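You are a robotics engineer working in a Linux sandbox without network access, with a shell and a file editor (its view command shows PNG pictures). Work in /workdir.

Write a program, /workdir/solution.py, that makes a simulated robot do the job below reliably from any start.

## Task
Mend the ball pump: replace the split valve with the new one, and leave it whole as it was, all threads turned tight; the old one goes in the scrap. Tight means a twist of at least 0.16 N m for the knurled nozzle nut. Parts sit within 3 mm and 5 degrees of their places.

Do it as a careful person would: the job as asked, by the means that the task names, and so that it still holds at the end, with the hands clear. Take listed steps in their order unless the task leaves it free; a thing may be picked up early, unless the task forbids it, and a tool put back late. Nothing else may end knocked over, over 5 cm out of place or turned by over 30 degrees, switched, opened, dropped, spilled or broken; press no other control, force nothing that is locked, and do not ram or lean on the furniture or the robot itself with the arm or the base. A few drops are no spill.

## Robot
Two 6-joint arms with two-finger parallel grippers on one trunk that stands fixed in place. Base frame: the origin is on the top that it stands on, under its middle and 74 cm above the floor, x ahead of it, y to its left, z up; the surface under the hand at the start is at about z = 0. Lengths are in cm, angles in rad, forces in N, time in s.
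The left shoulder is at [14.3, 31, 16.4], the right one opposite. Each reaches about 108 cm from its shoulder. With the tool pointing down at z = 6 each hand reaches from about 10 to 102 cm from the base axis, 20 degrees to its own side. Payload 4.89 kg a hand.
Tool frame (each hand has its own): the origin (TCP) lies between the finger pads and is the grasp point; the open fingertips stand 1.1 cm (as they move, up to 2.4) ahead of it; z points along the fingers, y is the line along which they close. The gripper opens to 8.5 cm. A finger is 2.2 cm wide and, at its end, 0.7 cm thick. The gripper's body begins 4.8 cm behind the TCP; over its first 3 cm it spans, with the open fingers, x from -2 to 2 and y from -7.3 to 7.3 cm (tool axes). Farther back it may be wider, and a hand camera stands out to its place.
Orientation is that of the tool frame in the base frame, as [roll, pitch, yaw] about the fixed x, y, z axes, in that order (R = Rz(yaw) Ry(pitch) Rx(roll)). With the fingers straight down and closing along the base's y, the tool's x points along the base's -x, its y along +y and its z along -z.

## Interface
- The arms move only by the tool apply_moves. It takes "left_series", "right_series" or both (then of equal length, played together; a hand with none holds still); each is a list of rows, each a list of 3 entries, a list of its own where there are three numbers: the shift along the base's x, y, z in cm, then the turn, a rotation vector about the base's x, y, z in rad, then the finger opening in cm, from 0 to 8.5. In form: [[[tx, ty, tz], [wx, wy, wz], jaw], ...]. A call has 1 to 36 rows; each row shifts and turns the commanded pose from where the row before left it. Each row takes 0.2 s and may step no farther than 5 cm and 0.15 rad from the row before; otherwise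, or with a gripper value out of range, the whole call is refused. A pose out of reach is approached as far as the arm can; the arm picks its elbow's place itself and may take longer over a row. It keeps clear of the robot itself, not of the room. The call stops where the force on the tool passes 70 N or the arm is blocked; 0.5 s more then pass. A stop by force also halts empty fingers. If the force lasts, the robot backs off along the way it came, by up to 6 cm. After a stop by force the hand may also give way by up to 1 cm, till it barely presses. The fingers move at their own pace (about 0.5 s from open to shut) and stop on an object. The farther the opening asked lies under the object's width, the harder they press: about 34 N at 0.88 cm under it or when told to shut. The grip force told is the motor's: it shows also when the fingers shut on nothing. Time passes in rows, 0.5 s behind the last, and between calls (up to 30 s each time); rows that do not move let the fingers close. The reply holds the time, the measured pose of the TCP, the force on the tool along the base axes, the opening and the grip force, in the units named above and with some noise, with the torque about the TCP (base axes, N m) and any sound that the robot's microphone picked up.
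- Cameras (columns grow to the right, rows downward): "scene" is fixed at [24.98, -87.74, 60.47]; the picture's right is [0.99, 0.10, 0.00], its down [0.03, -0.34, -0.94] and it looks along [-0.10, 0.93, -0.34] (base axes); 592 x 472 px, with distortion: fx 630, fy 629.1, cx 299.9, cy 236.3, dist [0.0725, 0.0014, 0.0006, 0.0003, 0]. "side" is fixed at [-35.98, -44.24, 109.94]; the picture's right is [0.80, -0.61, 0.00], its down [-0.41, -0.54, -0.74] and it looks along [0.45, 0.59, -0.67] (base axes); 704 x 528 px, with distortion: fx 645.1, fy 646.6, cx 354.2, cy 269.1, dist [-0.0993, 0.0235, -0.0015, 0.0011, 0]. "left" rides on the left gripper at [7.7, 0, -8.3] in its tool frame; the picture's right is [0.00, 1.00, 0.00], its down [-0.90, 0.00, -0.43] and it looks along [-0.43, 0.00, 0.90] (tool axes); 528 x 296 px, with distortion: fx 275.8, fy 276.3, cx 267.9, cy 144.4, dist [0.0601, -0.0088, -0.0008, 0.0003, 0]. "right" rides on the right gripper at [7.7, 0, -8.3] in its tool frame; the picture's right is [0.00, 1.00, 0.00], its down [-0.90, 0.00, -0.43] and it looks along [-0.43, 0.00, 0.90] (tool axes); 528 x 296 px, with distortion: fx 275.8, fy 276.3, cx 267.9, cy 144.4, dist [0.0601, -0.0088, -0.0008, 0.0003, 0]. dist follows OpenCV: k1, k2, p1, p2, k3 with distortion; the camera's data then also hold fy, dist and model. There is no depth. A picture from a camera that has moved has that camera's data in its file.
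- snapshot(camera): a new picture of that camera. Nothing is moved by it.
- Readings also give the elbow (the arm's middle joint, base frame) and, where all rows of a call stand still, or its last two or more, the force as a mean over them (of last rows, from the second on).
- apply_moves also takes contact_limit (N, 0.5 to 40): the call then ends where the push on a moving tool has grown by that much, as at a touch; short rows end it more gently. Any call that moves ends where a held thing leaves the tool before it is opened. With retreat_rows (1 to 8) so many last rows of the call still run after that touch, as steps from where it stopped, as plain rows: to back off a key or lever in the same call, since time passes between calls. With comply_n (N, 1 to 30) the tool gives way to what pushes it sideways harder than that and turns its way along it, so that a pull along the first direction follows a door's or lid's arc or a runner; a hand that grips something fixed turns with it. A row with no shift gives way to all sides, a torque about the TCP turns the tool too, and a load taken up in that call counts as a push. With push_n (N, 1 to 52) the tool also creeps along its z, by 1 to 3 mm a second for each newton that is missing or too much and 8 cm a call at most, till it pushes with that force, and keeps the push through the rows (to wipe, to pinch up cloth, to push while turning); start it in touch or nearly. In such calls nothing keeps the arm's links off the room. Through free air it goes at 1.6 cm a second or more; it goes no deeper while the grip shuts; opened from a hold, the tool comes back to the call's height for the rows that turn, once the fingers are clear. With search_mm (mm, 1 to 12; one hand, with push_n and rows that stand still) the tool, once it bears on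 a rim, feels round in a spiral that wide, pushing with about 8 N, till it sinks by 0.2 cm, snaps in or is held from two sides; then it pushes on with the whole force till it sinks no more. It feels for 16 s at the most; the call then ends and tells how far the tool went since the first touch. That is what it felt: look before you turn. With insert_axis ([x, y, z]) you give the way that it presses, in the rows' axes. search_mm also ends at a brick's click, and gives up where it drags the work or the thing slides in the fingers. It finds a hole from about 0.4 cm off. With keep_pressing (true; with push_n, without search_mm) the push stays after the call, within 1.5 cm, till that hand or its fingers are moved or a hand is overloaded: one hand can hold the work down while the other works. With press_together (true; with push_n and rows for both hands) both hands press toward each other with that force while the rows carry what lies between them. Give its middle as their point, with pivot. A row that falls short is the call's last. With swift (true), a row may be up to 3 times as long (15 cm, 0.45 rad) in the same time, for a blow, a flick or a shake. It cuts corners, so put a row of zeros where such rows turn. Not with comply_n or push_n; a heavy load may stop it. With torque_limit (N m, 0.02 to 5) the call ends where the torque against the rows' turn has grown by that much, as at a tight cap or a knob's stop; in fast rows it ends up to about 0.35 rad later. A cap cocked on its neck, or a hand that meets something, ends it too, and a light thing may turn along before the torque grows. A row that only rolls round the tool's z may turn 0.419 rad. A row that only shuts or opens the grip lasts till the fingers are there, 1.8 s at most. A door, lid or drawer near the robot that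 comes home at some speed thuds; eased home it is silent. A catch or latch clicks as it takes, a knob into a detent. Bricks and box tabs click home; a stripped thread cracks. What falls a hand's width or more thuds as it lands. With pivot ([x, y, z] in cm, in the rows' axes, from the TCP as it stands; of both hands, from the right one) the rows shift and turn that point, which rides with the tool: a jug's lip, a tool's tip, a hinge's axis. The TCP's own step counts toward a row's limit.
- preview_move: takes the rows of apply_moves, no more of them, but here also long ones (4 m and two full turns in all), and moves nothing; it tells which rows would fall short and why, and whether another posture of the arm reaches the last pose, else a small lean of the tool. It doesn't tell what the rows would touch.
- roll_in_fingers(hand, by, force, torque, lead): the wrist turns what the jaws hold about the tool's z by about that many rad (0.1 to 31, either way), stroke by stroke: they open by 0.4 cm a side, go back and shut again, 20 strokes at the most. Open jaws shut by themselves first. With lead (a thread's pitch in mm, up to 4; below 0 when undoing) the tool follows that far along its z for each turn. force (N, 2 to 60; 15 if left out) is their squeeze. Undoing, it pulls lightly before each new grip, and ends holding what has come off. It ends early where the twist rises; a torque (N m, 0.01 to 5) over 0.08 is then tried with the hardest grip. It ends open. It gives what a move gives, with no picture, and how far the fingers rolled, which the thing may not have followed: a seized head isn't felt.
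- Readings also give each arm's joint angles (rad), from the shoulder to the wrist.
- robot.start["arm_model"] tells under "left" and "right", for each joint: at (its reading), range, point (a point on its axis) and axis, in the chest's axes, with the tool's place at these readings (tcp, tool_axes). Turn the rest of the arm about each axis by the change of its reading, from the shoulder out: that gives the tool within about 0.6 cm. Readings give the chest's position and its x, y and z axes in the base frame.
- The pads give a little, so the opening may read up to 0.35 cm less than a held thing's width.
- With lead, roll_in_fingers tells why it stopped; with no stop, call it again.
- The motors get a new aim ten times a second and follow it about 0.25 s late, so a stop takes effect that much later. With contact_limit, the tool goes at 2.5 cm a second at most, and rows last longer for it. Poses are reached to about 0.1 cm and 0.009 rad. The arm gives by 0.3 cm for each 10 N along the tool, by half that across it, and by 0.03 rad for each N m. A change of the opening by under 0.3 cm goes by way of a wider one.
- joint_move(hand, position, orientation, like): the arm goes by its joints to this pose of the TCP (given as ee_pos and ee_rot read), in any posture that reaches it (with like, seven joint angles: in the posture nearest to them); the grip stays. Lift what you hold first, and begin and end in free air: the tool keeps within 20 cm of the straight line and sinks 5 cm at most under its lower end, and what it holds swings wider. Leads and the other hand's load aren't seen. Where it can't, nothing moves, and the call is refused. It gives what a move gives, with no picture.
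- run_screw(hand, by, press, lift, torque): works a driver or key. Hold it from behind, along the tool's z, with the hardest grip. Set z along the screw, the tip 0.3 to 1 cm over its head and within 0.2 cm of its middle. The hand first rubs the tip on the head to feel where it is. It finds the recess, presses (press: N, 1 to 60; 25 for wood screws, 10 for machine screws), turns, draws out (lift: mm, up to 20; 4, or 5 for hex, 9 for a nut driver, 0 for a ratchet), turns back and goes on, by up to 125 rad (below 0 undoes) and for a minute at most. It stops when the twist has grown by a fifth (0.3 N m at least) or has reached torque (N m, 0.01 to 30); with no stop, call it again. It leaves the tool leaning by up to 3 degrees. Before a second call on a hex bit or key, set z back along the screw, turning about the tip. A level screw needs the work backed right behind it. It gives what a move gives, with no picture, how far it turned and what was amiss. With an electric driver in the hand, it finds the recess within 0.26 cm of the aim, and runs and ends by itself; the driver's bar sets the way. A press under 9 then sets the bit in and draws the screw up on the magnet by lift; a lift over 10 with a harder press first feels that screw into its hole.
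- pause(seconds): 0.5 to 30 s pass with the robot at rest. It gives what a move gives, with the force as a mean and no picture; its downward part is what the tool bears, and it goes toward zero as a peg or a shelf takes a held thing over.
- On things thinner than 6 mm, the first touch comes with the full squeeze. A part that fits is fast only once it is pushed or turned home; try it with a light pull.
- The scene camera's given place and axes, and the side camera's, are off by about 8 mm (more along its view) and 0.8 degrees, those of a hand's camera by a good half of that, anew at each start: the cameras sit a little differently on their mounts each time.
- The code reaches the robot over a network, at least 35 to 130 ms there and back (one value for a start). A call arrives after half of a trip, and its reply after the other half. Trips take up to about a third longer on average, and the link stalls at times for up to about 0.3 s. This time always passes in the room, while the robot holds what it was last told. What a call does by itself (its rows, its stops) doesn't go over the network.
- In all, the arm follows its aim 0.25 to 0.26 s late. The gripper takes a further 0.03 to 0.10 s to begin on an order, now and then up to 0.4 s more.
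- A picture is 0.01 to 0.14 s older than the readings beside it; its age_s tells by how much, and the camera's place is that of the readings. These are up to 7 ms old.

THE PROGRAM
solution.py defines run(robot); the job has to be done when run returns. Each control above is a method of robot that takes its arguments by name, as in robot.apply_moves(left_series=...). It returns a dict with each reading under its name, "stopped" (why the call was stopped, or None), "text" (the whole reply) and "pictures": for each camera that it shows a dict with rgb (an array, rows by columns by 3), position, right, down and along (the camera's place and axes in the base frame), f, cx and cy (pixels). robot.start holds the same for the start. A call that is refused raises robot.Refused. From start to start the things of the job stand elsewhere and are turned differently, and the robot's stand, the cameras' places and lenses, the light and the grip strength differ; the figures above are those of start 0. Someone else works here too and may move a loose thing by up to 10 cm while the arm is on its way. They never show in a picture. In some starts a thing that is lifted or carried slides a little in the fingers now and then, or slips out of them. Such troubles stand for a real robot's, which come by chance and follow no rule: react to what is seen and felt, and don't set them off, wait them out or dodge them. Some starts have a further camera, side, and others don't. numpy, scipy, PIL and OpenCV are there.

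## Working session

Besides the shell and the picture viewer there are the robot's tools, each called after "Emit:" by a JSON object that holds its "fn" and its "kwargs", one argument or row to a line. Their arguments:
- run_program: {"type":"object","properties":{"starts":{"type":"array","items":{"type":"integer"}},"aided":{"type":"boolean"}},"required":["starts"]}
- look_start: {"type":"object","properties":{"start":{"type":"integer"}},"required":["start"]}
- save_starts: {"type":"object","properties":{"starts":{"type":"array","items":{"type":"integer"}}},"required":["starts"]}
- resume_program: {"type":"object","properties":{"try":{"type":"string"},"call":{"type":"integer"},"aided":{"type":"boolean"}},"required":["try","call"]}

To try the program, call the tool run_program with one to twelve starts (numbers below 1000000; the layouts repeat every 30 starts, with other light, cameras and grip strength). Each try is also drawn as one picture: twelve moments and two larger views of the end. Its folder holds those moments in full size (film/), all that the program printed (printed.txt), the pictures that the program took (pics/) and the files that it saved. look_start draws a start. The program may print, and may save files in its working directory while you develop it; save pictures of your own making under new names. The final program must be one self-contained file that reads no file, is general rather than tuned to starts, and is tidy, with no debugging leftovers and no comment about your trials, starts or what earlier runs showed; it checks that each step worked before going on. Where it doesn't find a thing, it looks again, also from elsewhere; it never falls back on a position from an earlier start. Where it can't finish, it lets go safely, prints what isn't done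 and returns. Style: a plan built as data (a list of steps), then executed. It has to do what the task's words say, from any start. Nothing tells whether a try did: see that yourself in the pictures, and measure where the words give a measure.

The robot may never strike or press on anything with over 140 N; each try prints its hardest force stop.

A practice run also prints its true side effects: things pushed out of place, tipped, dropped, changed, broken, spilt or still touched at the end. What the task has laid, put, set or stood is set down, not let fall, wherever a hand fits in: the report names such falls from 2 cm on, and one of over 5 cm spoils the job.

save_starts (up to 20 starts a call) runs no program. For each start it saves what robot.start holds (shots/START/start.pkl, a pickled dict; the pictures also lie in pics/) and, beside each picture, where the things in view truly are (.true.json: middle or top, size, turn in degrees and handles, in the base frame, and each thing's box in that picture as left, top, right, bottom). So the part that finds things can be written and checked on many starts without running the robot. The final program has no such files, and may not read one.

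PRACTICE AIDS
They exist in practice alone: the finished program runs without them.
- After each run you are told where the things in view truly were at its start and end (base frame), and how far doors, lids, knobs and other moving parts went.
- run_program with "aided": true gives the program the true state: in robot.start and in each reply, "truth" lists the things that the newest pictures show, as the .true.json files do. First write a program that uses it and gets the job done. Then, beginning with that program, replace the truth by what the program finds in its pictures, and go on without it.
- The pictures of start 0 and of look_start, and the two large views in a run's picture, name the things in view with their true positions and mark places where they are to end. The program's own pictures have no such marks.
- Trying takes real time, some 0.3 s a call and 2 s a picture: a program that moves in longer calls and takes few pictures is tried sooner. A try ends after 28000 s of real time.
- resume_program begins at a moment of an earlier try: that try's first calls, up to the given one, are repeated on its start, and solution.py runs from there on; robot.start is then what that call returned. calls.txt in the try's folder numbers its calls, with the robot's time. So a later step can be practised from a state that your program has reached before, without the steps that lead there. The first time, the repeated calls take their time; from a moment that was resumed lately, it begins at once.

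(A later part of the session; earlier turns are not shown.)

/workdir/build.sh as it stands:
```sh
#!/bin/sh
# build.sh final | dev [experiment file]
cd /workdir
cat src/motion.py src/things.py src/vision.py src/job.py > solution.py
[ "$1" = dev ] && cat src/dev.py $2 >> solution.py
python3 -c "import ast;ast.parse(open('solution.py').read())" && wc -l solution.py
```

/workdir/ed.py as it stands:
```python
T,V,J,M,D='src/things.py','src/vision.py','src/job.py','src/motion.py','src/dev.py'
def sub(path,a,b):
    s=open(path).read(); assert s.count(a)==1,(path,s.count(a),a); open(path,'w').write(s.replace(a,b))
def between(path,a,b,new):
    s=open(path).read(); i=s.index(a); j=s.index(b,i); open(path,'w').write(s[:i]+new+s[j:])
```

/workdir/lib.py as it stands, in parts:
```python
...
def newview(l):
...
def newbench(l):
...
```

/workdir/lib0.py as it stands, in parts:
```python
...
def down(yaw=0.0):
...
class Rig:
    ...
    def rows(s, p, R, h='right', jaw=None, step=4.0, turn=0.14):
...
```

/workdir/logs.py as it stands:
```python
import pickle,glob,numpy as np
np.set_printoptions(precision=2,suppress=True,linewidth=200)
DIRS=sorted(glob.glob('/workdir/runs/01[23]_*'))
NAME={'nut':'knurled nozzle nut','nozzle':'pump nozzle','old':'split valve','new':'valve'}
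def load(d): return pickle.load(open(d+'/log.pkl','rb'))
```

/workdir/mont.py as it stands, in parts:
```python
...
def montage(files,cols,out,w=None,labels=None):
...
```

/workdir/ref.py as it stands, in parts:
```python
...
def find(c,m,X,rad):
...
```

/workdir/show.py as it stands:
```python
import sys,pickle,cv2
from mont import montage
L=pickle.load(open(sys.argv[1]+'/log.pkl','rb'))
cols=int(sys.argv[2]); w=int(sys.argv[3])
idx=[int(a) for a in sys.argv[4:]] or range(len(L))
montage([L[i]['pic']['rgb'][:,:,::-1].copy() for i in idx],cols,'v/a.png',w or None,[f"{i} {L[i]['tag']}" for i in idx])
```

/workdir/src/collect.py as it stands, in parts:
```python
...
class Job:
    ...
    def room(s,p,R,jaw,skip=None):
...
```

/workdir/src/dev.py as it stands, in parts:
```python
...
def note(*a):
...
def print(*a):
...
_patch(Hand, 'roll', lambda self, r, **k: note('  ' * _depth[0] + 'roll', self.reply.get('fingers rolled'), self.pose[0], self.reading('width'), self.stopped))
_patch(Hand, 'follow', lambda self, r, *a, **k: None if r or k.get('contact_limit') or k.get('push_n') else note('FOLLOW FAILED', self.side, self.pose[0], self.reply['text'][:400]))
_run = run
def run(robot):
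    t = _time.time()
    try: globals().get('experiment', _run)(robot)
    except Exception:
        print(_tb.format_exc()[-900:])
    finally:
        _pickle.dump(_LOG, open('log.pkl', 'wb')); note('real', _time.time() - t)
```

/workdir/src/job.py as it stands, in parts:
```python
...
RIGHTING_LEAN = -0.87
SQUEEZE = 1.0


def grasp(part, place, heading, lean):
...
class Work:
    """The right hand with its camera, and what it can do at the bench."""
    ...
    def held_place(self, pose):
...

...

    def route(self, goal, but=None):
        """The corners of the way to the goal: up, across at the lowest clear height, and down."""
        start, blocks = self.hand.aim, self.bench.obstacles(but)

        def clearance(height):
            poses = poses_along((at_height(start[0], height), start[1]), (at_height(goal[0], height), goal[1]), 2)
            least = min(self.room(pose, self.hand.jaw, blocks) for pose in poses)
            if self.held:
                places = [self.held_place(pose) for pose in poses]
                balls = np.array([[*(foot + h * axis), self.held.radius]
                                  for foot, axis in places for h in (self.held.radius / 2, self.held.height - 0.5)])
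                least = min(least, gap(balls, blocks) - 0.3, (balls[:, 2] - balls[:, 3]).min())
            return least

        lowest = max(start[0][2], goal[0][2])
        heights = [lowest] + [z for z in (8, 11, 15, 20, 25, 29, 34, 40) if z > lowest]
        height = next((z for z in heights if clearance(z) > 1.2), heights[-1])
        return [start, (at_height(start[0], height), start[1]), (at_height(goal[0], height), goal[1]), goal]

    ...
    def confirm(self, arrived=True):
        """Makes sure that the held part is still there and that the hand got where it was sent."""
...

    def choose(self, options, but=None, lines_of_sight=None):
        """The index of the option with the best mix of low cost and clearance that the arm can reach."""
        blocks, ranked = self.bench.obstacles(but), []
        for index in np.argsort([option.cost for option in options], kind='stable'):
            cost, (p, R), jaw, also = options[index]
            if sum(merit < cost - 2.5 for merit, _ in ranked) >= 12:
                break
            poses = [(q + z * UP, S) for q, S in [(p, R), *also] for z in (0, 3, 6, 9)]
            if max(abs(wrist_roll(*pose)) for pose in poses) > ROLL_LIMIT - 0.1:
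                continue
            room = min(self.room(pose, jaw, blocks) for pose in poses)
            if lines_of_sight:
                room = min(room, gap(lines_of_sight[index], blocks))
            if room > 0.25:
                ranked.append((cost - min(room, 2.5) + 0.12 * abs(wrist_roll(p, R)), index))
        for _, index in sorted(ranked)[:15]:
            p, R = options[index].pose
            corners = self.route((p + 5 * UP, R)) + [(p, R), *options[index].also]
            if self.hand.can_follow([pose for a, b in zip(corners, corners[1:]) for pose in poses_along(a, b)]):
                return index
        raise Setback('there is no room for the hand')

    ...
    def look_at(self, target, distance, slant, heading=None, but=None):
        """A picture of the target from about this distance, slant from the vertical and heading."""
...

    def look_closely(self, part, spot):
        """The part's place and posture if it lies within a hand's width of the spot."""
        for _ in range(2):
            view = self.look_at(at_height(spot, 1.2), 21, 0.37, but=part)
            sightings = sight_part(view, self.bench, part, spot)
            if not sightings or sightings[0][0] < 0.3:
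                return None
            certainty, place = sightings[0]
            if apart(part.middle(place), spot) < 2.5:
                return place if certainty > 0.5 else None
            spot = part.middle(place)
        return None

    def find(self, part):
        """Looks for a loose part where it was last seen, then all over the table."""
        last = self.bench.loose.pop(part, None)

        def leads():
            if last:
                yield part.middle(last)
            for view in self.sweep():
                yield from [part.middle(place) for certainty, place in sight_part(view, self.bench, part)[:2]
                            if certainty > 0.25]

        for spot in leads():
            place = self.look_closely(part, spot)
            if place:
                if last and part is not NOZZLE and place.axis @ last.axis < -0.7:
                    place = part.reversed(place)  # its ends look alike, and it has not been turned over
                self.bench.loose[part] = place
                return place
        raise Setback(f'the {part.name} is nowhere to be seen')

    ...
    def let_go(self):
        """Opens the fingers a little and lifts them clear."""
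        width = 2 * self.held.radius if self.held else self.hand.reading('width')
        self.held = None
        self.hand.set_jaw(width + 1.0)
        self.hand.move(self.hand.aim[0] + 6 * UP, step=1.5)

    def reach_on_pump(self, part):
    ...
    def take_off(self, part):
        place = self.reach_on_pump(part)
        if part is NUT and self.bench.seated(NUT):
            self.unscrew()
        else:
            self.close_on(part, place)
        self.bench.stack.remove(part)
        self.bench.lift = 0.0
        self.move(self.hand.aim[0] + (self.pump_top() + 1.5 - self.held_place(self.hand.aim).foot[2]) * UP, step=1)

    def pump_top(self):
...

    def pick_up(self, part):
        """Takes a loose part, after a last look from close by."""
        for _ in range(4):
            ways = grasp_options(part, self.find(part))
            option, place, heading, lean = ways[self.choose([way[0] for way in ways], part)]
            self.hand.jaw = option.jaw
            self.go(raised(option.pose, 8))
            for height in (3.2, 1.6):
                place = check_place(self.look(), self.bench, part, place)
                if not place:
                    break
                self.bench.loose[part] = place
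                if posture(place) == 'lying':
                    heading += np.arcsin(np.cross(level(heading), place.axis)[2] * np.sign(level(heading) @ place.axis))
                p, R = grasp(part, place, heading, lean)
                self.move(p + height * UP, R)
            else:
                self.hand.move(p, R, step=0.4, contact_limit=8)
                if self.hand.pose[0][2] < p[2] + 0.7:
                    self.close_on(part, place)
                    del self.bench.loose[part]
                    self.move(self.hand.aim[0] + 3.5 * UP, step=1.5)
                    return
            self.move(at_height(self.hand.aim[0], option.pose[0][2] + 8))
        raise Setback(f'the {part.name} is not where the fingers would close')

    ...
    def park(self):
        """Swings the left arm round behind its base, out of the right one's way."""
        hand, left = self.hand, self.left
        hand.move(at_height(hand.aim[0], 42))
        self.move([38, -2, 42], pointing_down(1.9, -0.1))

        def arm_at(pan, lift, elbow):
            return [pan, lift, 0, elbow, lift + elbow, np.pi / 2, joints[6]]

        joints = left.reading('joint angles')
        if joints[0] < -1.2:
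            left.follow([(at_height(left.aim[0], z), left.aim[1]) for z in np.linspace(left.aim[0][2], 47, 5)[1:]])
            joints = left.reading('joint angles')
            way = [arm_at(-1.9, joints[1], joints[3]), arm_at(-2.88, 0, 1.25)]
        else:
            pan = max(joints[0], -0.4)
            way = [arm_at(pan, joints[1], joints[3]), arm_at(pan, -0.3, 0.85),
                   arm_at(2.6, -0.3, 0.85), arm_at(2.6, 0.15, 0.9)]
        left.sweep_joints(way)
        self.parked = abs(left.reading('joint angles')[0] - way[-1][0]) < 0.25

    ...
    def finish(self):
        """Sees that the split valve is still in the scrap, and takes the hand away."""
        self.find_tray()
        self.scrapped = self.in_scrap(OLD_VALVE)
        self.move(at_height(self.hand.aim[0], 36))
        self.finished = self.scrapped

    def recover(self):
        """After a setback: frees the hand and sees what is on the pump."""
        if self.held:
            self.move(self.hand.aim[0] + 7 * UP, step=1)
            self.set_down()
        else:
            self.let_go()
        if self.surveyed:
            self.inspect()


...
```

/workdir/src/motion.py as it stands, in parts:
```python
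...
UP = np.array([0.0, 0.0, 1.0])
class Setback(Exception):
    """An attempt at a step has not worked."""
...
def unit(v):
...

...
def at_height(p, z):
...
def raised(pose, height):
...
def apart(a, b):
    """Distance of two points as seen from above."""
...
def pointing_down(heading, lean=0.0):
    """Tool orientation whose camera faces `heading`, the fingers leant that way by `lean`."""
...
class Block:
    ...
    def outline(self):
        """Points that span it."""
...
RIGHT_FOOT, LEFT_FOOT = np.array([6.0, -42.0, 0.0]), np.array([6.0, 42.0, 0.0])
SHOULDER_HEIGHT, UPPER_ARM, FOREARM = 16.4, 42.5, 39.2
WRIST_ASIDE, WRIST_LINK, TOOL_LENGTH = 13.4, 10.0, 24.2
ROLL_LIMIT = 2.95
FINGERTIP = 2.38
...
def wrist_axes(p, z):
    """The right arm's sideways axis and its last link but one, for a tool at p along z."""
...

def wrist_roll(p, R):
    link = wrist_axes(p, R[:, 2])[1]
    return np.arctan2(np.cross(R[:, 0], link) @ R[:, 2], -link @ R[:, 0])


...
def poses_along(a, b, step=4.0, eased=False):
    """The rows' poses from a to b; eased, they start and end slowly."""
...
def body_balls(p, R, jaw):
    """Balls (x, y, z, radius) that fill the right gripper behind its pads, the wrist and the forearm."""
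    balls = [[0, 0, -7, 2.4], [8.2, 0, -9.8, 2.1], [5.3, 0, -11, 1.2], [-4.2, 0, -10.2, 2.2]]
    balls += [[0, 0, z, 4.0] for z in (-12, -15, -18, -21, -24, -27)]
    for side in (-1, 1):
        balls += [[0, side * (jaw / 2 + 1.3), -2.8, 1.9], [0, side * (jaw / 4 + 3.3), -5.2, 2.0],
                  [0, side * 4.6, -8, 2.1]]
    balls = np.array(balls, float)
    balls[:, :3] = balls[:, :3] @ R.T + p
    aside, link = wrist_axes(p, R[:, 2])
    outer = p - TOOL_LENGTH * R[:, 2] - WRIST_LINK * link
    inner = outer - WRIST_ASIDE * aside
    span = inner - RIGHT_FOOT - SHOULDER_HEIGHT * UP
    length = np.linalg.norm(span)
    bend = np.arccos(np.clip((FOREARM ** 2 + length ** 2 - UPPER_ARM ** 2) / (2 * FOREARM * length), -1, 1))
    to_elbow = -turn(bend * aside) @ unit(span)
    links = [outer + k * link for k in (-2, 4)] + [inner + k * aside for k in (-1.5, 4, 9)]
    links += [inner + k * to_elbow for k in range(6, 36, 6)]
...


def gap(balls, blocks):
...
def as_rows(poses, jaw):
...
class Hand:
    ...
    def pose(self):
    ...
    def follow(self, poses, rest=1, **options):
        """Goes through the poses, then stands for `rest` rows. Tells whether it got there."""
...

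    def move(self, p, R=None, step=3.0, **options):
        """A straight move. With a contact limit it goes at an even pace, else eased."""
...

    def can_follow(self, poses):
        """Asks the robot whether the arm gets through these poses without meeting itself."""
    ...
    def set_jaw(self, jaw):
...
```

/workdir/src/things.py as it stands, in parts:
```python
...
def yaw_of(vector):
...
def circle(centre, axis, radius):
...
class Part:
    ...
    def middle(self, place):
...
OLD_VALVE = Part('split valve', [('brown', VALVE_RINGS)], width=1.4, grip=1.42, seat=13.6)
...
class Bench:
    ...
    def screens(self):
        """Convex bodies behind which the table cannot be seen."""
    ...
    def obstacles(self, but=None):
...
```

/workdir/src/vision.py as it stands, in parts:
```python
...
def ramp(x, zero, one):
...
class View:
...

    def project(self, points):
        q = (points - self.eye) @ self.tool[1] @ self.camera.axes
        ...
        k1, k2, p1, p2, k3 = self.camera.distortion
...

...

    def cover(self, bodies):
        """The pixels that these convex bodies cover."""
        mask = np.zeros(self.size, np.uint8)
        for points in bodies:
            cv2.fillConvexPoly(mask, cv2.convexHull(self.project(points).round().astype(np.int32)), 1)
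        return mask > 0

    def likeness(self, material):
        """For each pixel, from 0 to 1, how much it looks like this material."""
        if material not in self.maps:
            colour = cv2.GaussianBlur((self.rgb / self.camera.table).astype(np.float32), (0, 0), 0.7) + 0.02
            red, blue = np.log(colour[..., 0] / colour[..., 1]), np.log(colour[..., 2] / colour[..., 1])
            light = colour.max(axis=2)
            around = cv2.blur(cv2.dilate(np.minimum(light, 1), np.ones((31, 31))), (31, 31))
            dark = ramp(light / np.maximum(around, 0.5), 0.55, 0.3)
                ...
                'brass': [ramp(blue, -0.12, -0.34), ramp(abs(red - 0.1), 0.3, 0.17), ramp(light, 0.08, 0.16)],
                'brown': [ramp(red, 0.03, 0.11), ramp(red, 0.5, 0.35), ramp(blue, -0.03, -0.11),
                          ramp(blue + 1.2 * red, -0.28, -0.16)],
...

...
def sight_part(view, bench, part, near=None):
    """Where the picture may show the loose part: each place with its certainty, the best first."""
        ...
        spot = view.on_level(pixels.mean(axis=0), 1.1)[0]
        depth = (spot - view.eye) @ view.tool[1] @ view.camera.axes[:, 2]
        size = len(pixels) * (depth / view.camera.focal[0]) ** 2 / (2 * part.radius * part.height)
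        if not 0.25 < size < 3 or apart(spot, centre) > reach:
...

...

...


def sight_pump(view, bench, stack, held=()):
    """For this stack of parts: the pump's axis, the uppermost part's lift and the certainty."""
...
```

View /workdir/v/a.png

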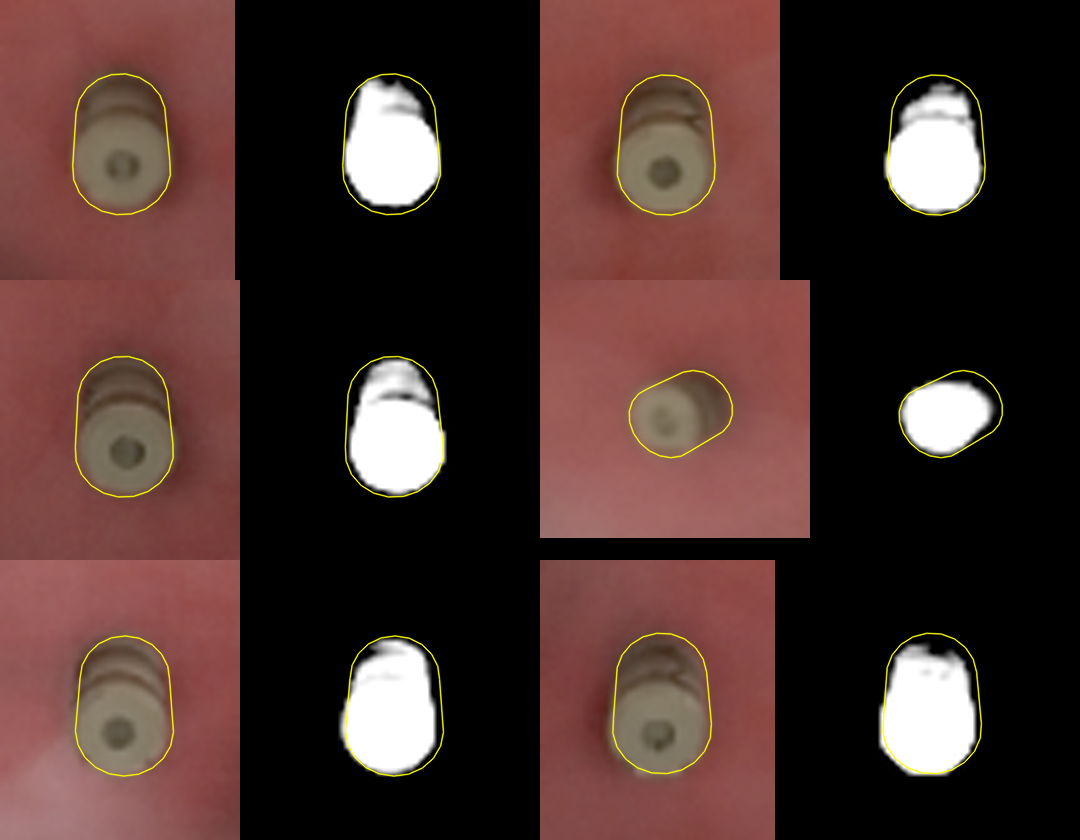

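```bash
cd /workdir && python3 - <<'EOF'
exec(open('lib.py').read())
def span(p,R):
    aside,link=wrist_axes(p,R[:,2]); return np.linalg.norm(p-TOOL_LENGTH*R[:,2]-WRIST_LINK*link-WRIST_ASIDE*aside-RIGHT_FOOT-SHOULDER_HEIGHT*UP)
print(span(np.array([23.87,37.2,28.61]),pointing_down(0.52,-0.15)),span(np.array([23.83,37.16,28.95]),pointing_down(0.52,-0.148)),span(np.array([25.91,38.52,32.49]),pointing_down(1.05,0.02)))
for d in ('runs/016_start21','runs/016_start26','runs/016_start24'):
    print(np.array([span(*l['pose']) for l in load(d)]).round(0))
EOF
f(){ sed -E 's/\| (new valve|split valve) \[[^]]*\] t0 ?//g' | cut -c1-200; }; grep -v "sight_pump.*-[01]\.[0-9]* *\] (" runs/016_start24/out.txt | grep -B7 -A22 "slipped" | f | grep -v choose
```

```text
81.70446723791123 81.78040255051314 81.87117942551501
[72. 65. 55. 66. 61. 60. 45. 57. 51. 45. 59. 57. 41. 51. 59. 33. 51. 80. 59. 74. 74. 51. 45. 44. 42. 45. 48. 47. 46. 59. 51. 35. 33. 31. 59. 51. 44. 42. 40. 61. 51. 59. 51. 79. 74. 51. 79. 74. 51.
 79. 74. 51. 80. 74. 50. 79. 74. 51. 79. 74. 50.]
[72. 64. 54. 65. 59. 61. 45. 57. 51. 41. 59. 58. 41. 51. 59. 33. 51. 79. 60. 75. 75. 51. 41. 40. 38. 65. 51. 35. 34. 31. 59. 51. 44. 42. 40. 61. 51. 59. 51. 79. 75. 51. 79. 75. 51. 79. 75. 51. 79.
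 75. 51. 79. 75. 51. 79. 75. 51.]
[72. 65. 55. 66. 61. 60. 45. 57. 50. 43. 59. 58. 50. 55. 45. 60. 34. 50. 77. 60. 73. 72. 50. 42. 53. 51. 61. 51. 56. 54. 65. 50. 36. 35. 33. 50. 55. 36. 36. 33. 59. 50. 45. 44. 42. 61. 50. 59. 50.
 77. 72.]
 155.1       roll -12.008 [17.02 20.05 16.86] 5.03 
 196.6       roll -12.008 [17.01 20.11 17.15] 5.03 
 204.7       PIC 11 unscrew<g [17.04 20.1  17.79] 
 204.7       nozzle_lift  -> -0.07 (0.0s)
 206.0       hold nozzle nut [0.04 0.   2.59] lean 0.00 w 3.29 err [-0.06 -0.01 -0.08]
 208.6   set_down
 213.2 >>> Setback: the nozzle nut has slipped out of the fingers.
 213.2 recover
 213.2   let_go
 216.6   inspect
 219.7     PIC 12 look_at<inspect [16.49 18.21 24.87] | nozzle nut [19.3, 7.9, 0.9] t0
 219.7     sight_pump  [split valve, nozzle, nozzle nut] -> [[16.99 19.94  0.  ], -2.42, 0.3857168] (0.7s)
 219.7     sight_pump  [split valve, nozzle] -> [[16.99 19.98  0.  ], 0.00, 0.83314306] (0.3s)
 219.7 STEP unscrew the nut and set it aside
 219.7   find nozzle nut
 225.9     PIC 13 look_at<sweep [11.05 10.41 28.82] | nozzle nut [19.3, 7.9, 0.9] t0
 225.9     sight_part  nozzle nut -> [[0.73, Place([19.28  7.91  0.  ] [0. 0. 1.])]] (0.3s)
 231.0     PIC 14 look_at<look_closely [18.88  8.53 12.09] | nozzle nut [19.3, 7.9, 0.9] t0
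 231.0     sight_part  nozzle nut [19.28  7.91  0.9 ] -> [[0.88, Place([19.35  7.9   0.  ] [0. 0. 1.])], [-2.25, Place([14.46 14.5   1.62] [1.   0.02 0.  ])]] (0.7s)
 231.0 STEP lift the nozzle off and set it aside
 231.0   take_off nozzle
 234.3     PIC 15 reach_on_pump<take_off [16.96 19.88 22.08] | nozzle nut [19.3, 7.9, 0.9] t0
 234.3     sight_pump  [split valve, nozzle] -> [[16.99 20.    0.  ], 0.08, 0.86099744] (0.4s)
 239.3     hold nozzle [ 0.01 -0.    2.88] lean 0.00 w 1.9 err [0.   0.02 0.05]
 241.1   set_down
--
 371.0       sight_part  nozzle [19.01 -2.02  2.46] -> [[0.87, Place([19.05 -1.97  0.  ] [0. 0. 1.])]] (1.1s)
 373.6     PIC 33 pick_up<g [19.02 -2.02 10.91] | nozzle [19.0, -2.0, 2.5] t0 | nozzle nut [19.3, 7.9, 0.9] t0
 373.6     check_place  nozzle Place([19.05 -1.97  0.  ] [0. 0. 1.]) -> Place([19.03 -1.97  0.  ] [0. 0. 1.]) (0.1s)
 375.1     PIC 34 pick_up<g [19.01 -2.03  6.08] | nozzle [19.0, -2.0, 2.5] t0 | nozzle nut [19.3, 7.9, 0.9] t0
 375.1     check_place  nozzle Place([19.03 -1.97  0.  ] [0. 0. 1.]) -> Place([19.05 -1.95  0.  ] [0. 0. 1.]) (0.1s)
 379.4     hold nozzle [0.02 0.   2.87] lean 0.00 w 1.94 err [-0.07 -0.04  0.05]
 380.9 >>> Setback: the nozzle has slipped out of the fingers.
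 380.9 recover
 380.9   let_go
 384.3   inspect
 387.6     PIC 35 look_at<inspect [16.47 18.19 24.96] | nozzle [19.2, -1.8, 2.5] t0 | nozzle nut [19.3, 7.9, 0.9] t0
 387.6     sight_pump  [new valve, nozzle, nozzle nut] -> [[17.01 19.81  0.  ], -2.25, 0.38186628] (0.9s)
 387.6     sight_pump  [new valve] -> [[17.   19.94  0.  ], -0.08, 0.9088119] (0.1s)
 387.6 STEP put the nozzle back
 387.6   pick_up nozzle
 387.6     find nozzle
 393.8       PIC 36 look_at<sweep [11.07 10.45 28.77] | nozzle [19.2, -1.8, 2.5] t0 | nozzle nut [19.3, 7.9, 0.9] t0
 393.8       sight_part  nozzle -> [[0.71, Place([19.32 -1.82  0.  ] [0. 0. 1.])]] (1.2s)
 400.3       PIC 37 look_at<look_closely [19.14 -1.23 12.15] | nozzle [19.2, -1.8, 2.5] t0 | nozzle nut [19.3, 7.9, 0.9] t0
 400.3       sight_part  nozzle [19.32 -1.82  2.45] -> [[0.88, Place([19.21 -1.78  0.  ] [0. 0. 1.])]] (1.3s)
 403.0     PIC 38 pick_up<g [19.24 -1.79 10.88] | nozzle [19.2, -1.8, 2.5] t0 | nozzle nut [19.3, 7.9, 0.9] t0
 403.0     check_place  nozzle Place([19.21 -1.78  0.  ] [0. 0. 1.]) -> Place([19.24 -1.8   0.  ] [0. 0. 1.]) (0.1s)
 404.5     PIC 39 pick_up<g [19.23 -1.84  6.06] | nozzle [19.2, -1.8, 2.5] t0 | nozzle nut [19.3, 7.9, 0.9] t0
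 404.5     check_place  nozzle Place([19.24 -1.8   0.  ] [0. 0. 1.]) -> Place([19.26 -1.78  0.  ] [0. 0. 1.]) (0.1s)
 408.8     hold nozzle [-0.03 -0.    2.79] lean -0.00 w 1.92 err [-0.05  0.01  0.05]
```

```bash
cd /workdir && python3 - <<'EOF'
from ed import *
sub(V,"ramp(red, 0.5, 0.35), ramp(blue, -0.03, -0.11)","ramp(red, 0.7, 0.55), ramp(blue, -0.03, -0.11)")
between(V,"    def cover(self","    def likeness",'''    def cover(self, bodies):
        """The pixels that these convex bodies cover. What is behind the camera is cut off."""
        mask = np.zeros(self.size, np.uint8)
        for points in bodies:
            ahead = self.depth(points)[:, None] - 1
            seen = ahead[:, 0] > 0
            if seen.any():
                share = ahead[seen, None] / (ahead[seen, None] - ahead[~seen])
                cuts = points[seen, None] + share * (points[~seen] - points[seen, None])
                pixels = self.project(np.vstack([points[seen], cuts.reshape(-1, 3)]))
                cv2.fillConvexPoly(mask, cv2.convexHull(pixels.round().astype(np.int32)), 1)
        return mask > 0

''')
sub(V,"    def project(self, points):","""    def depth(self, points):
        return (points - self.eye) @ self.tool[1] @ self.camera.axes[:, 2]

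    def project(self, points):""")
sub(V,"""        depth = (spot - view.eye) @ view.tool[1] @ view.camera.axes[:, 2]
        size = len(pixels) * (depth / view""","""        size = len(pixels) * (view.depth(spot) / view""")
sub(M,"""SHOULDER_HEIGHT, UPPER_ARM, FOREARM = 16.4, 42.5, 39.2
""","""SHOULDER = RIGHT_FOOT + 16.4 * UP
UPPER_ARM, FOREARM, STRETCH_LIMIT = 42.5, 39.2, 80.7
""")
sub(M,"def wrist_roll(p, R):",'''def arm_span(p, R):
    """From the right shoulder to the far end of the forearm."""
    aside, link = wrist_axes(p, R[:, 2])
    return p - TOOL_LENGTH * R[:, 2] - WRIST_LINK * link - WRIST_ASIDE * aside - SHOULDER


def within_reach(pose):
    """The pose, drawn toward the shoulder if the arm doesn't get that far."""
    span = arm_span(*pose)
    return pose[0] - max(0, np.linalg.norm(span) - STRETCH_LIMIT) * unit(span), pose[1]


def wrist_roll(p, R):''')
sub(M,"""    outer = p - TOOL_LENGTH * R[:, 2] - WRIST_LINK * link
    inner = outer - WRIST_ASIDE * aside
    span = inner - RIGHT_FOOT - SHOULDER_HEIGHT * UP
    length = np.linalg.norm(span)
""","""    span = arm_span(p, R)
    inner, length = SHOULDER + span, np.linalg.norm(span)
    outer = inner + WRIST_ASIDE * aside
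""")
between(J,"    def route(self","    def move(self",'''    def route(self, goal):
        """The poses on the way to the goal: up, across at the lowest clear height, and down."""
        start, blocks = self.hand.aim, self.bench.obstacles()

        def leg(a, b, step=3.0):
            still = np.abs(b[0] - a[0]).sum() + np.abs(b[1] - a[1]).sum() < 0.01
            return [] if still else [within_reach(pose) for pose in poses_along(a, b, step, eased=True)]

        def crossing(height):
            return [(at_height(p, height), R) for p, R in (start, goal)]

        def is_clear(pose):
            if self.held:
                foot, axis = self.held_place(pose)
                balls = np.array([[*(foot + h * axis), self.held.radius] for h in (0.5, self.held.height - 0.5)])
                if gap(balls, blocks) < 1.2 or balls[:, 2].min() < 3:
                    return False
            return self.room(pose, self.hand.jaw, blocks) > 1.2

        lowest = max(start[0][2], goal[0][2])
        heights = [lowest] + [z for z in (8, 11, 15, 20, 25, 29, 34, 40) if z > lowest]
        height = next((z for z in heights if all(map(is_clear, leg(*crossing(z), 2)))), heights[-1])
        over_start, over_goal = crossing(height)
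        return leg(start, over_start) + leg(over_start, over_goal) + leg(over_goal, goal)

    def go(self, goal):
        self.confirm(self.hand.follow(self.route(goal)))

    def rise(self, height):
        self.move(*within_reach(raised(self.hand.aim, height)), step=1.5)

''')
sub(J,"""            poses = [(q + z * UP, S) for q, S in [(p, R), *also] for z in (0, 3, 6, 9)]
            if max(abs(wrist_roll(*pose)) for pose in poses) > ROLL_LIMIT - 0.1:
                continue
""","""            poses = [within_reach(raised(pose, z)) for pose in [(p, R), *also] for z in (0, 3, 6, 9)]
            if (max(abs(wrist_roll(*pose)) for pose in poses) > ROLL_LIMIT
                    or np.linalg.norm(arm_span(p, R)) > STRETCH_LIMIT - 1):
                continue
""")
sub(M,"ROLL_LIMIT = 2.95","ROLL_LIMIT = 2.85")
sub(J,"""            p, R = options[index].pose
            corners = self.route((p + 5 * UP, R)) + [(p, R), *options[index].also]
            if self.hand.can_follow([pose for a, b in zip(corners, corners[1:]) for pose in poses_along(a, b)]):
""","""            stops = [within_reach(raised(options[index].pose, 5)), options[index].pose, *options[index].also]
            poses = self.route(stops[0]) + [pose for a, b in zip(stops, stops[1:]) for pose in poses_along(a, b)]
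            if self.hand.can_follow(poses):
""")
between(J,"    def look_closely(","    def find(self",'''    def look_closely(self, part, spot):
        """The part's place, if it is near the spot and two pictures from different sides agree on it."""
        heading, before, misses = None, None, 0
        for _ in range(5):
            view = self.look_at(at_height(spot, 1.2), 21, 0.37, heading, but=part)
            heading = yaw_of(-view.tool[1][:, 0])
            heading += 1.3 if wrist_roll(*view.tool) > 0 else -1.3
            certainty, place = next(iter(sight_part(view, self.bench, part, spot)), (0, None))
            if certainty > 0.45:
                if before and apart(part.middle(place), spot) < 0.7 and abs(place.axis @ before.axis) > 0.9:
                    return place
                before, spot = place, part.middle(place)
            else:
                misses += 1
                if misses == 2:
                    break
        return None

''')
sub(J,"""        self.hand.move(self.hand.aim[0] + 6 * UP, step=1.5)
""","""        self.rise(6)
""")
sub(J,"self.move(self.hand.aim[0] + 3.5 * UP, step=1.5)","self.rise(3.5)")
sub(J,"self.move(self.hand.aim[0] + 7 * UP, step=1)","self.rise(7)")
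sub(J,"self.move(self.hand.aim[0] + (self.pump_top() + 1.5 - self.held_place(self.hand.aim).foot[2]) * UP, step=1)","self.rise(self.pump_top() + 1.5 - self.held.outline(self.held_place(self.hand.aim))[:, 2].min())")
sub(J,"self.move(at_height(self.hand.aim[0], 36))","self.go(AT_EASE)")
sub(J,"self.move([38, -2, 42], pointing_down(1.9, -0.1))","self.move(*AT_EASE)")
sub(J,"SQUEEZE = 1.0\n","SQUEEZE = 1.0\nAT_EASE = np.array([38.0, -2.0, 42.0]), pointing_down(1.9, -0.1)\n")
sub(D,"_pickle.dump(_LOG, open('log.pkl', 'wb'))","[_pickle.dump(_LOG[k:k + 70], open('log%s.pkl' % (k // 70 or ''), 'wb')) for k in range(0, len(_LOG), 70)]")
sub(D,"self.reply['text'][:400]","self.stopped, self.reply['text'][-300:].replace('\\n', ' ')")
sub('logs.py',"def load(d): return pickle.load(open(d+'/log.pkl','rb'))","def load(d): return sum([pickle.load(open(f,'rb')) for f in sorted(glob.glob(d+'/log*.pkl'))],[])")
sub('show.py',"L=pickle.load(open(sys.argv[1]+'/log.pkl','rb'))","from logs import load\nL=load(sys.argv[1])")
EOF
python3 - <<'EOF'
exec(open('/workdir/lib.py').read())
p=np.array([17,6,12.])
for h in np.arange(-1.5,4.8,0.8): print('%.1f %.2f'%(h,wrist_roll(p,pointing_down(h))),end='; ')
print()
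for d in ('runs/016_start0','runs/016_start22','runs/016_start25'):
    l=load(d)[20]; v=newview(l); b=newbench(l); print(sight_part(v,b,OLD_VALVE,b.tray[0]))
# brown on the pump, must not fire on the nozzle or the empty neck
for d in ('runs/016_start21','runs/016_start24','runs/016_start27'):
    for i,l in enumerate(load(d)[:44]):
        if 'inspect' in l['tag']: print('%.2f'%sight_pump(newview(l),newbench(l),[OLD_VALVE])[2],end=' ')
    print()
EOF
grep -n "26[0-9]\.\| 27[0-9]\." runs/016_start20/calls.txt | head -20
```

```text
-1.5 2.57; -0.7 1.77; 0.1 0.97; 0.9 0.17; 1.7 -0.63; 2.5 -1.43; 3.3 -2.23; 4.1 -3.03; 
[(np.float64(0.7972493171691895), Place(foot=array([24.08, 37.44,  0.4 ]), axis=array([0., 0., 1.])))]
[(np.float64(0.8107928037643433), Place(foot=array([21.96, 39.07,  0.4 ]), axis=array([0., 0., 1.])))]
[(np.float64(0.8234015107154846), Place(foot=array([23.06, 39.92,  0.4 ]), axis=array([0., 0., 1.])))]
-0.94 -1.00 0.91 -0.94 -1.00 -1.00 -0.95 -0.96 
-0.94 -1.00 0.89 -0.90 -1.00 -1.00 -1.00 
-0.97 -0.99 0.89 -0.68 -1.00 -1.00 -0.98 -0.98 
92:92 262.4 s apply_moves
93:93 263.4 s apply_moves
94:94 263.4 s snapshot
95:95 264.9 s preview_move
96:96 267.9 s apply_moves
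97:97 268.0 s snapshot
98:98 268.3 s preview_move
99:99 270.1 s apply_moves
100:100 270.2 s snapshot
101:101 271.6 s apply_moves
102:102 272.6 s apply_moves
103:103 272.7 s snapshot
104:104 274.2 s apply_moves
105:105 274.3 s preview_move
106:106 275.9 s apply_moves
107:107 276.0 s snapshot
108:108 276.4 s preview_move
109:109 279.2 s apply_moves
110:110 279.3 s snapshot
111:111 279.5 s preview_move
```

```bash
cd /workdir && cat > drop.py <<'EOF'
_go = Work.go; _dropped = []; _rng = []
def _dropping_go(self, goal):
    if not _rng: _rng.append(np.random.default_rng(int(self.robot.start['pictures']['right']['rgb'].sum()) + DROP_SEED))
    rng = _rng[0]
    if self.held and self.held not in _dropped and len(_dropped) < 2 and rng.random() < DROP_P[self.held.name]:
        _dropped.append(self.held); poses = [self.hand.aim] + self.route(goal)[:36]
        k = int(rng.integers(1, len(poses) - 1)); rows = as_rows(poses[:k + 4], self.hand.jaw)
        for r in rows[k:]: r[2] = self.held.width + 2
        note('DROP', self.held.name, poses[k][0]); self.hand.reply = self.robot.apply_moves(right_series=rows); self.hand.aim = self.hand.pose
        self.hand.set_jaw(self.hand.jaw); self.confirm(); part, self.held = self.held, None
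        raise Setback('test drop')
    _go(self, goal)
Work.go = _dropping_go
DROP_SEED = 0; DROP_P = {'nozzle nut': 0.35, 'nozzle': 0.4, 'split valve': 0.25, 'new valve': 0.5}
EOF
./build.sh dev drop.py
```

```text
1579 solution.py
```

Emit:
{"fn": "run_program", "kwargs": {
  "starts": [20,0,22,25,21,3,8,18],
  "aided": true
}}

```text
start 20: the program ran to its end; ended at 666 s after 297 calls; force stops 0; side effects: none; picture: runs/017_start20/film.png
truly, at the start (base frame, cm): valve middle [3.5, 24.7, 1.2], turned -157.0 degrees; pump nozzle middle [17.0, 20.0, 17.3], turned -90.0 degrees; knurled nozzle nut middle [17.0, 20.0, 14.8], turned -90.0 degrees; scrap top [27.2, 35.3, 0.4], turned -83.0 degrees; ream of paper middle [-5.0, 84.8, 38.3], turned 2.0 degrees; leaflet middle [46.7, 26.6, 13.3], turned -95.0 degrees; insulating tape middle [53.0, -12.0, 1.0], turned -90.0 degrees
truly, at the end (base frame, cm): valve middle [17.0, 20.0, 14.8], turned -159.0 degrees; pump nozzle middle [17.0, 20.0, 17.3], turned 153.0 degrees; knurled nozzle nut middle [17.0, 20.0, 14.8], turned -156.0 degrees; split valve middle [27.1, 35.3, 1.6], turned -110.0 degrees; scrap top [27.2, 35.3, 0.4], turned -83.0 degrees; ream of paper middle [-5.0, 84.8, 38.3], turned 2.0 degrees; insulating tape middle [53.0, -12.0, 1.0], turned -90.0 degrees; leaflet middle [46.7, 26.6, 13.3], turned -95.0 degrees
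Setback: the nozzle has slipped out of the fingers.
Setback: the nozzle nut has slipped out of the fingers.
The pump is mended and the split valve is in the scrap.

start 0: the program ran to its end; ended at 433 s after 205 calls; force stops 0; side effects: none; picture: runs/017_start0/film.png
truly, at the start (base frame, cm): valve middle [3.9, 17.6, 1.2], turned 80.0 degrees; pump nozzle middle [17.0, 20.0, 17.3], turned -90.0 degrees; knurled nozzle nut middle [17.0, 20.0, 14.8], turned -90.0 degrees; scrap top [24.1, 37.3, 0.4], turned -75.0 degrees; leaflet middle [44.9, 20.0, 13.3], turned -89.0 degrees; pump body middle [17.0, 20.0, 7.9], turned -90.0 degrees
truly, at the end (base frame, cm): valve middle [9.4, 33.8, 1.2], turned 40.0 degrees; pump nozzle middle [17.9, 9.2, 2.5], turned -96.0 degrees; knurled nozzle nut middle [18.9, 5.9, 0.9], turned -152.0 degrees; split valve middle [24.2, 37.3, 1.6], turned -89.0 degrees; scrap top [24.1, 37.3, 0.4], turned -75.0 degrees; pump body middle [17.0, 20.0, 7.9], turned -90.0 degrees; scrap tray middle [24.1, 37.3, 1.4], turned -75.0 degrees; leaflet middle [44.9, 20.0, 13.3], turned -89.0 degrees
Setback: the nozzle has slipped out of the fingers.
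Setback: the new valve has slipped out of the fingers.
Setback: there is no room for the hand.
Setback: there is no room for the hand.
Setback: there is no room for the hand.
Setback: there is no room for the hand.
Setback: there is no room for the hand.
Not done: put the new valve in; put the nozzle back; put the nut back; turn the nut tight; check the scrap and take the hand away.

start 22: the program ran to its end; ended at 692 s after 304 calls; force stops 0; side effects: none; picture: runs/017_start22/film.png
truly, at the start (base frame, cm): valve middle [28.9, 29.9, 1.2], turned 162.0 degrees; pump nozzle middle [17.0, 20.0, 17.3], turned -90.0 degrees; knurled nozzle nut middle [17.0, 20.0, 14.8], turned -90.0 degrees; leaflet middle [46.4, 24.0, 13.3], turned -95.0 degrees; insulating tape middle [53.0, -12.0, 1.0], turned -90.0 degrees; pump body middle [17.0, 20.0, 7.9], turned -90.0 degrees
truly, at the end (base frame, cm): valve middle [17.0, 20.0, 14.8], turned 151.0 degrees; pump nozzle middle [17.0, 20.0, 17.3], turned -61.0 degrees; knurled nozzle nut middle [17.0, 20.0, 14.8], turned 165.0 degrees; split valve middle [22.2, 39.0, 1.6], turned -118.0 degrees; scrap top [22.1, 38.9, 0.4], turned -93.0 degrees; leaflet middle [46.4, 24.0, 13.3], turned -95.0 degrees; insulating tape middle [53.0, -12.0, 1.0], turned -90.0 degrees
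Setback: the nozzle has slipped out of the fingers.
The pump is mended and the split valve is in the scrap.

start 25: the program ran to its end; ended at 626 s after 251 calls; force stops 0; side effects: none; picture: runs/017_start25/film.png
truly, at the start (base frame, cm): valve middle [9.8, 30.2, 1.2], turned -32.0 degrees; pump nozzle middle [17.0, 20.0, 17.3], turned -90.0 degrees; knurled nozzle nut middle [17.0, 20.0, 14.8], turned -90.0 degrees; scrap top [23.1, 39.8, 0.4], turned -124.0 degrees; leaflet middle [43.2, 22.0, 13.3], turned -93.0 degrees; pump body middle [17.0, 20.0, 7.9], turned -90.0 degrees; insulating tape middle [53.0, -12.0, 1.0], turned -90.0 degrees
truly, at the end (base frame, cm): valve middle [17.0, 20.0, 14.8], turned 25.0 degrees; pump nozzle middle [17.0, 20.0, 17.3], turned -87.0 degrees; knurled nozzle nut middle [17.0, 20.0, 14.8], turned -150.0 degrees; split valve middle [23.1, 39.8, 1.6], turned -89.0 degrees; scrap top [23.1, 39.8, 0.4], turned -124.0 degrees; leaflet middle [43.2, 22.0, 13.3], turned -93.0 degrees; insulating tape middle [53.0, -12.0, 1.0], turned -90.0 degrees
Setback: the nozzle nut has slipped out of the fingers.
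The pump is mended and the split valve is in the scrap.

start 21: the program ran to its end; ended at 633 s after 275 calls; force stops 0; side effects: none; picture: runs/017_start21/film.png
truly, at the start (base frame, cm): valve middle [11.2, 8.8, 1.2], turned -138.0 degrees; pump nozzle middle [17.0, 20.0, 17.3], turned -90.0 degrees; knurled nozzle nut middle [17.0, 20.0, 14.8], turned -90.0 degrees; scrap top [25.7, 37.2, 0.4], turned -76.0 degrees; ream of paper middle [-5.0, 84.8, 38.3], turned 2.0 degrees; leaflet middle [44.4, 22.8, 13.3], turned -86.0 degrees; insulating tape middle [53.0, -12.0, 1.0], turned -90.0 degrees
truly, at the end (base frame, cm): valve middle [17.0, 20.0, 14.8], turned -121.0 degrees; pump nozzle middle [17.0, 20.0, 17.3], turned -89.0 degrees; knurled nozzle nut middle [17.0, 20.0, 14.8], turned -152.0 degrees; split valve middle [25.9, 37.3, 1.6], turned -107.0 degrees; scrap top [25.7, 37.2, 0.4], turned -76.0 degrees; ream of paper middle [-5.0, 84.8, 38.3], turned 2.0 degrees; leaflet middle [44.4, 22.8, 13.3], turned -86.0 degrees; insulating tape middle [53.0, -12.0, 1.0], turned -90.0 degrees
Setback: the new valve has slipped out of the fingers.
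Setback: the nozzle nut has slipped out of the fingers.
The pump is mended and the split valve is in the scrap.

start 3: the program ran to its end; ended at 455 s after 204 calls; force stops 0; side effects: none; picture: runs/017_start3/film.png
truly, at the start (base frame, cm): valve middle [9.6, 16.0, 1.2], turned -14.0 degrees; pump nozzle middle [17.0, 25.0, 17.3], turned -90.0 degrees; knurled nozzle nut middle [17.0, 25.0, 14.8], turned -90.0 degrees; scrap top [18.8, 39.6, 0.4], turned -86.0 degrees; wiring chart middle [51.4, -40.0, 13.3], turned -90.0 degrees; leaflet middle [39.9, 26.2, 13.3], turned -94.0 degrees; pump body middle [17.0, 25.0, 7.9], turned -90.0 degrees; scrap tray middle [18.8, 39.6, 1.4], turned -86.0 degrees; insulating tape middle [53.0, -7.0, 1.0], turned -90.0 degrees
truly, at the end (base frame, cm): valve middle [17.0, 25.0, 14.8], turned -14.0 degrees; pump nozzle middle [8.3, 1.1, 0.9], turned -122.0 degrees; knurled nozzle nut middle [16.5, 9.2, 0.9], turned -173.0 degrees; split valve middle [18.7, 39.9, 1.6], turned -44.0 degrees; scrap top [18.8, 39.6, 0.4], turned -86.0 degrees; pump body middle [17.0, 25.0, 7.9], turned -90.0 degrees; leaflet middle [39.9, 26.2, 13.3], turned -94.0 degrees; scrap tray middle [18.8, 39.6, 1.4], turned -86.0 degrees
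Setback: the nozzle nut has slipped out of the fingers.
Setback: the nozzle has slipped out of the fingers.
Setback: there is no room for the hand.
Setback: there is no room for the hand.
Setback: there is no room for the hand.
Setback: there is no room for the hand.
Setback: there is no room for the hand.
Setback: there is no room for the hand.
Not done: put the nozzle back; put the nut back; turn the nut tight; check the scrap and take the hand away.

start 8: the program ran to its end; ended at 1312 s after 628 calls; force stops 0; side effects: none; picture: runs/017_start8/film.png
truly, at the start (base frame, cm): valve middle [3.9, 9.1, 1.2], turned -79.0 degrees; pump nozzle middle [17.0, 20.0, 17.3], turned -90.0 degrees; knurled nozzle nut middle [17.0, 20.0, 14.8], turned -90.0 degrees; scrap top [21.5, 40.4, 0.4], turned -61.0 degrees; ream of paper middle [-5.0, 84.8, 38.3], turned 2.0 degrees; wiring chart middle [51.4, -45.0, 13.3], turned -90.0 degrees; insulating tape middle [53.0, -12.0, 1.0], turned -90.0 degrees
truly, at the end (base frame, cm): valve middle [3.9, 9.1, 1.2], turned -79.0 degrees; pump nozzle middle [17.0, 20.0, 17.3], turned -90.0 degrees; knurled nozzle nut middle [17.0, 20.0, 14.8], turned -90.0 degrees; scrap top [21.5, 40.4, 0.4], turned -61.0 degrees; pump body middle [17.0, 20.0, 7.9], turned -90.0 degrees; ream of paper middle [-5.0, 84.8, 38.3], turned 2.0 degrees; yellow lead middle [6.1, -25.5, 0.3]; yellow plug middle [18.9, -22.8, 0.7], turned -90.0 degrees; scrap tray middle [21.5, 40.4, 1.4], turned -61.0 degrees; leaflet middle [44.2, 25.9, 13.3], turned -81.0 degrees
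Setback: the new valve is nowhere to be seen.
Setback: the new valve is nowhere to be seen.
Setback: the new valve is nowhere to be seen.
Setback: the new valve is nowhere to be seen.
Setback: the new valve is nowhere to be seen.
Setback: the new valve is nowhere to be seen.
Not done: find the pump, the new valve and the scrap tray; unscrew the nut and set it aside; lift the nozzle off and set it aside; put the split valve in the scrap; put the new valve in; turn the nut tight; check the scrap and take the hand away.

start 18: the program ran to its end; ended at 648 s after 289 calls; force stops 0; side effects: pump valve old on the floor; pump valve old was dropped, not set down; picture: runs/017_start18/film.png
truly, at the start (base frame, cm): valve middle [4.9, 9.3, 1.2], turned 131.0 degrees; pump nozzle middle [17.0, 20.0, 17.3], turned -90.0 degrees; knurled nozzle nut middle [17.0, 20.0, 14.8], turned -90.0 degrees; scrap top [19.3, 38.6, 0.4], turned -89.0 degrees; wiring chart middle [51.4, -45.0, 13.3], turned -90.0 degrees; insulating tape middle [53.0, -12.0, 1.0], turned -90.0 degrees
truly, at the end (base frame, cm): valve middle [4.9, 9.3, 1.2], turned 131.0 degrees; pump nozzle middle [30.6, 14.2, 0.9], turned -14.0 degrees; knurled nozzle nut middle [19.0, 6.0, 0.9], turned -166.0 degrees; scrap top [19.3, 38.6, 0.4], turned -89.0 degrees; pump body middle [17.0, 20.0, 7.9], turned -90.0 degrees; leaflet middle [43.6, 16.7, 13.3], turned -70.0 degrees; scrap tray middle [19.3, 38.6, 1.4], turned -89.0 degrees
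Setback: the nozzle has slipped out of the fingers.
Setback: the split valve has slipped out of the fingers.
Setback: the split valve is nowhere to be seen.
Setback: the split valve is nowhere to be seen.
Setback: the split valve is nowhere to be seen.
Setback: the split valve is nowhere to be seen.
Setback: the split valve is nowhere to be seen.
Not done: put the split valve in the scrap; put the new valve in; put the nozzle back; put the nut back; turn the nut tight; check the scrap and take the hand away.
```

```bash
cd /workdir; f(){ sed -E 's/\| (nozzle|nozzle nut|split valve) \[[^]]*\] t0 ?//g' | cut -c1-210; }; sed -n '27,62p' runs/017_start8/out.txt | f; python3 - <<'EOF'
exec(open('lib.py').read())
L=load('runs/017_start8'); ims=[]
for i in (9,10,11,12):
    l=L[i]; v=newview(l); b=newbench(l); im=(255*(v.rgb[:,:,::-1]/255.)**0.7).astype(np.uint8); m=v.cover(b.screens()); im[m,2]=np.minimum(255,im[m,2]+60.); im[v.hidden,0]=150
    cv2.circle(im,tuple(v.project(np.array([3.9,9.1,1.2])).astype(int)),18,(0,255,255),1); ims.append(im)
montage(ims,2,'v/a.png',0,[9,10,11,12])
EOF
```

```text
  59.8   find new valve
  59.8     choose cost 0.00 heading 1.57 lean 0.02 jaw 6.0 room 1.1
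  66.1     PIC 9 look_at<look_closely [ 4.12  9.84 12.54] | new valve [3.9, 9.1, 1.2] t0
  66.1     sight_part  new valve [3.87 9.1  1.2 ] -> [[0.08, Place([3.88 9.05 0.  ] [0. 0. 1.])]] (0.2s)
  66.1     choose cost 0.81 heading -0.00 lean 0.02 jaw 6.0 room 0.9
  74.6     PIC 10 look_at<look_closely [ 4.48  8.84 12.6 ] | new valve [3.9, 9.1, 1.2] t0
  74.6     sight_part  new valve [3.87 9.1  1.2 ] -> [[0.30, Place([3.83 9.1  0.  ] [0. 0. 1.])]] (0.2s)
  74.6     choose cost 0.00 heading -0.00 lean 0.00 jaw 6.0 room 9.1
  79.6     PIC 11 look_at<sweep [11.28  9.76 29.28] | new valve [3.9, 9.1, 1.2] t0
  79.6     sight_part  new valve -> [[0.74, Place([3.95 9.05 0.  ] [0. 0. 1.])]] (0.2s)
  79.6     choose cost 0.00 heading 1.57 lean 0.02 jaw 6.0 room 1.2
  86.2     PIC 12 look_at<look_closely [ 4.15  9.34 12.58] | new valve [3.9, 9.1, 1.2] t0
  86.2     sight_part  new valve [3.95 9.05 1.2 ] -> [[0.18, Place([3.84 9.06 0.  ] [0. 0. 1.])]] (0.2s)
  86.2     choose cost 0.80 heading -0.00 lean 0.02 jaw 6.0 room 1.0
  94.7     PIC 13 look_at<look_closely [ 4.41  8.92 12.47] | new valve [3.9, 9.1, 1.2] t0
  94.7     sight_part  new valve [3.95 9.05 1.2 ] -> [[0.41, Place([3.79 9.06 0.  ] [0. 0. 1.])]] (0.2s)
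  94.7     choose cost 0.00 heading 3.14 lean 0.00 jaw 6.0 room 11.3
 105.9     PIC 14 look_at<sweep [22.88 24.27 29.25] | new valve [3.9, 9.1, 1.2] t0
 105.9     sight_part  new valve -> [] (0.0s)
 105.9     choose cost 0.00 heading 1.57 lean 0.00 jaw 6.0 room 14.6
 110.7     PIC 15 look_at<sweep [17.24  6.15 29.17] | new valve [3.9, 9.1, 1.2] t0
 110.7     sight_part  new valve -> [[0.55, Place([3.86 9.05 0.  ] [0. 0. 1.])]] (0.2s)
 110.7     choose cost 0.00 heading 1.57 lean 0.02 jaw 6.0 room 1.1
 115.3     PIC 16 look_at<look_closely [ 4.08  9.48 12.6 ] | new valve [3.9, 9.1, 1.2] t0
 115.3     sight_part  new valve [3.86 9.05 1.2 ] -> [[0.21, Place([3.86 9.05 0.  ] [0. 0. 1.])]] (0.2s)
 115.3     choose cost 0.80 heading -0.00 lean 0.02 jaw 6.0 room 1.0
 124.8     PIC 17 look_at<look_closely [ 4.24  8.61 12.49] | new valve [3.9, 9.1, 1.2] t0
 124.8     sight_part  new valve [3.86 9.05 1.2 ] -> [[0.31, Place([3.79 9.05 0.  ] [0. 0. 1.])]] (0.2s)
 124.8     choose cost 0.00 heading 3.14 lean 0.00 jaw 6.0 room 7.7
 135.6     PIC 18 look_at<sweep [14.94 28.32 29.17] | new valve [3.9, 9.1, 1.2] t0
 135.6     sight_part  new valve -> [[0.52, Place([3.88 8.9  0.  ] [0. 0. 1.])]] (0.2s)
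 135.6     choose cost 0.00 heading 1.57 lean 0.02 jaw 6.0 room 1.2
 142.4     PIC 19 look_at<look_closely [ 4.16  9.21 12.55] | new valve [3.9, 9.1, 1.2] t0
 142.4     sight_part  new valve [3.88 8.9  1.2 ] -> [[0.12, Place([3.88 9.07 0.  ] [0. 0. 1.])]] (0.2s)
 142.4     choose cost 0.81 heading -0.00 lean 0.02 jaw 6.0 room 1.0
 150.9     PIC 20 look_at<look_closely [ 4.24  8.62 12.48] | new valve [3.9, 9.1, 1.2] t0
```

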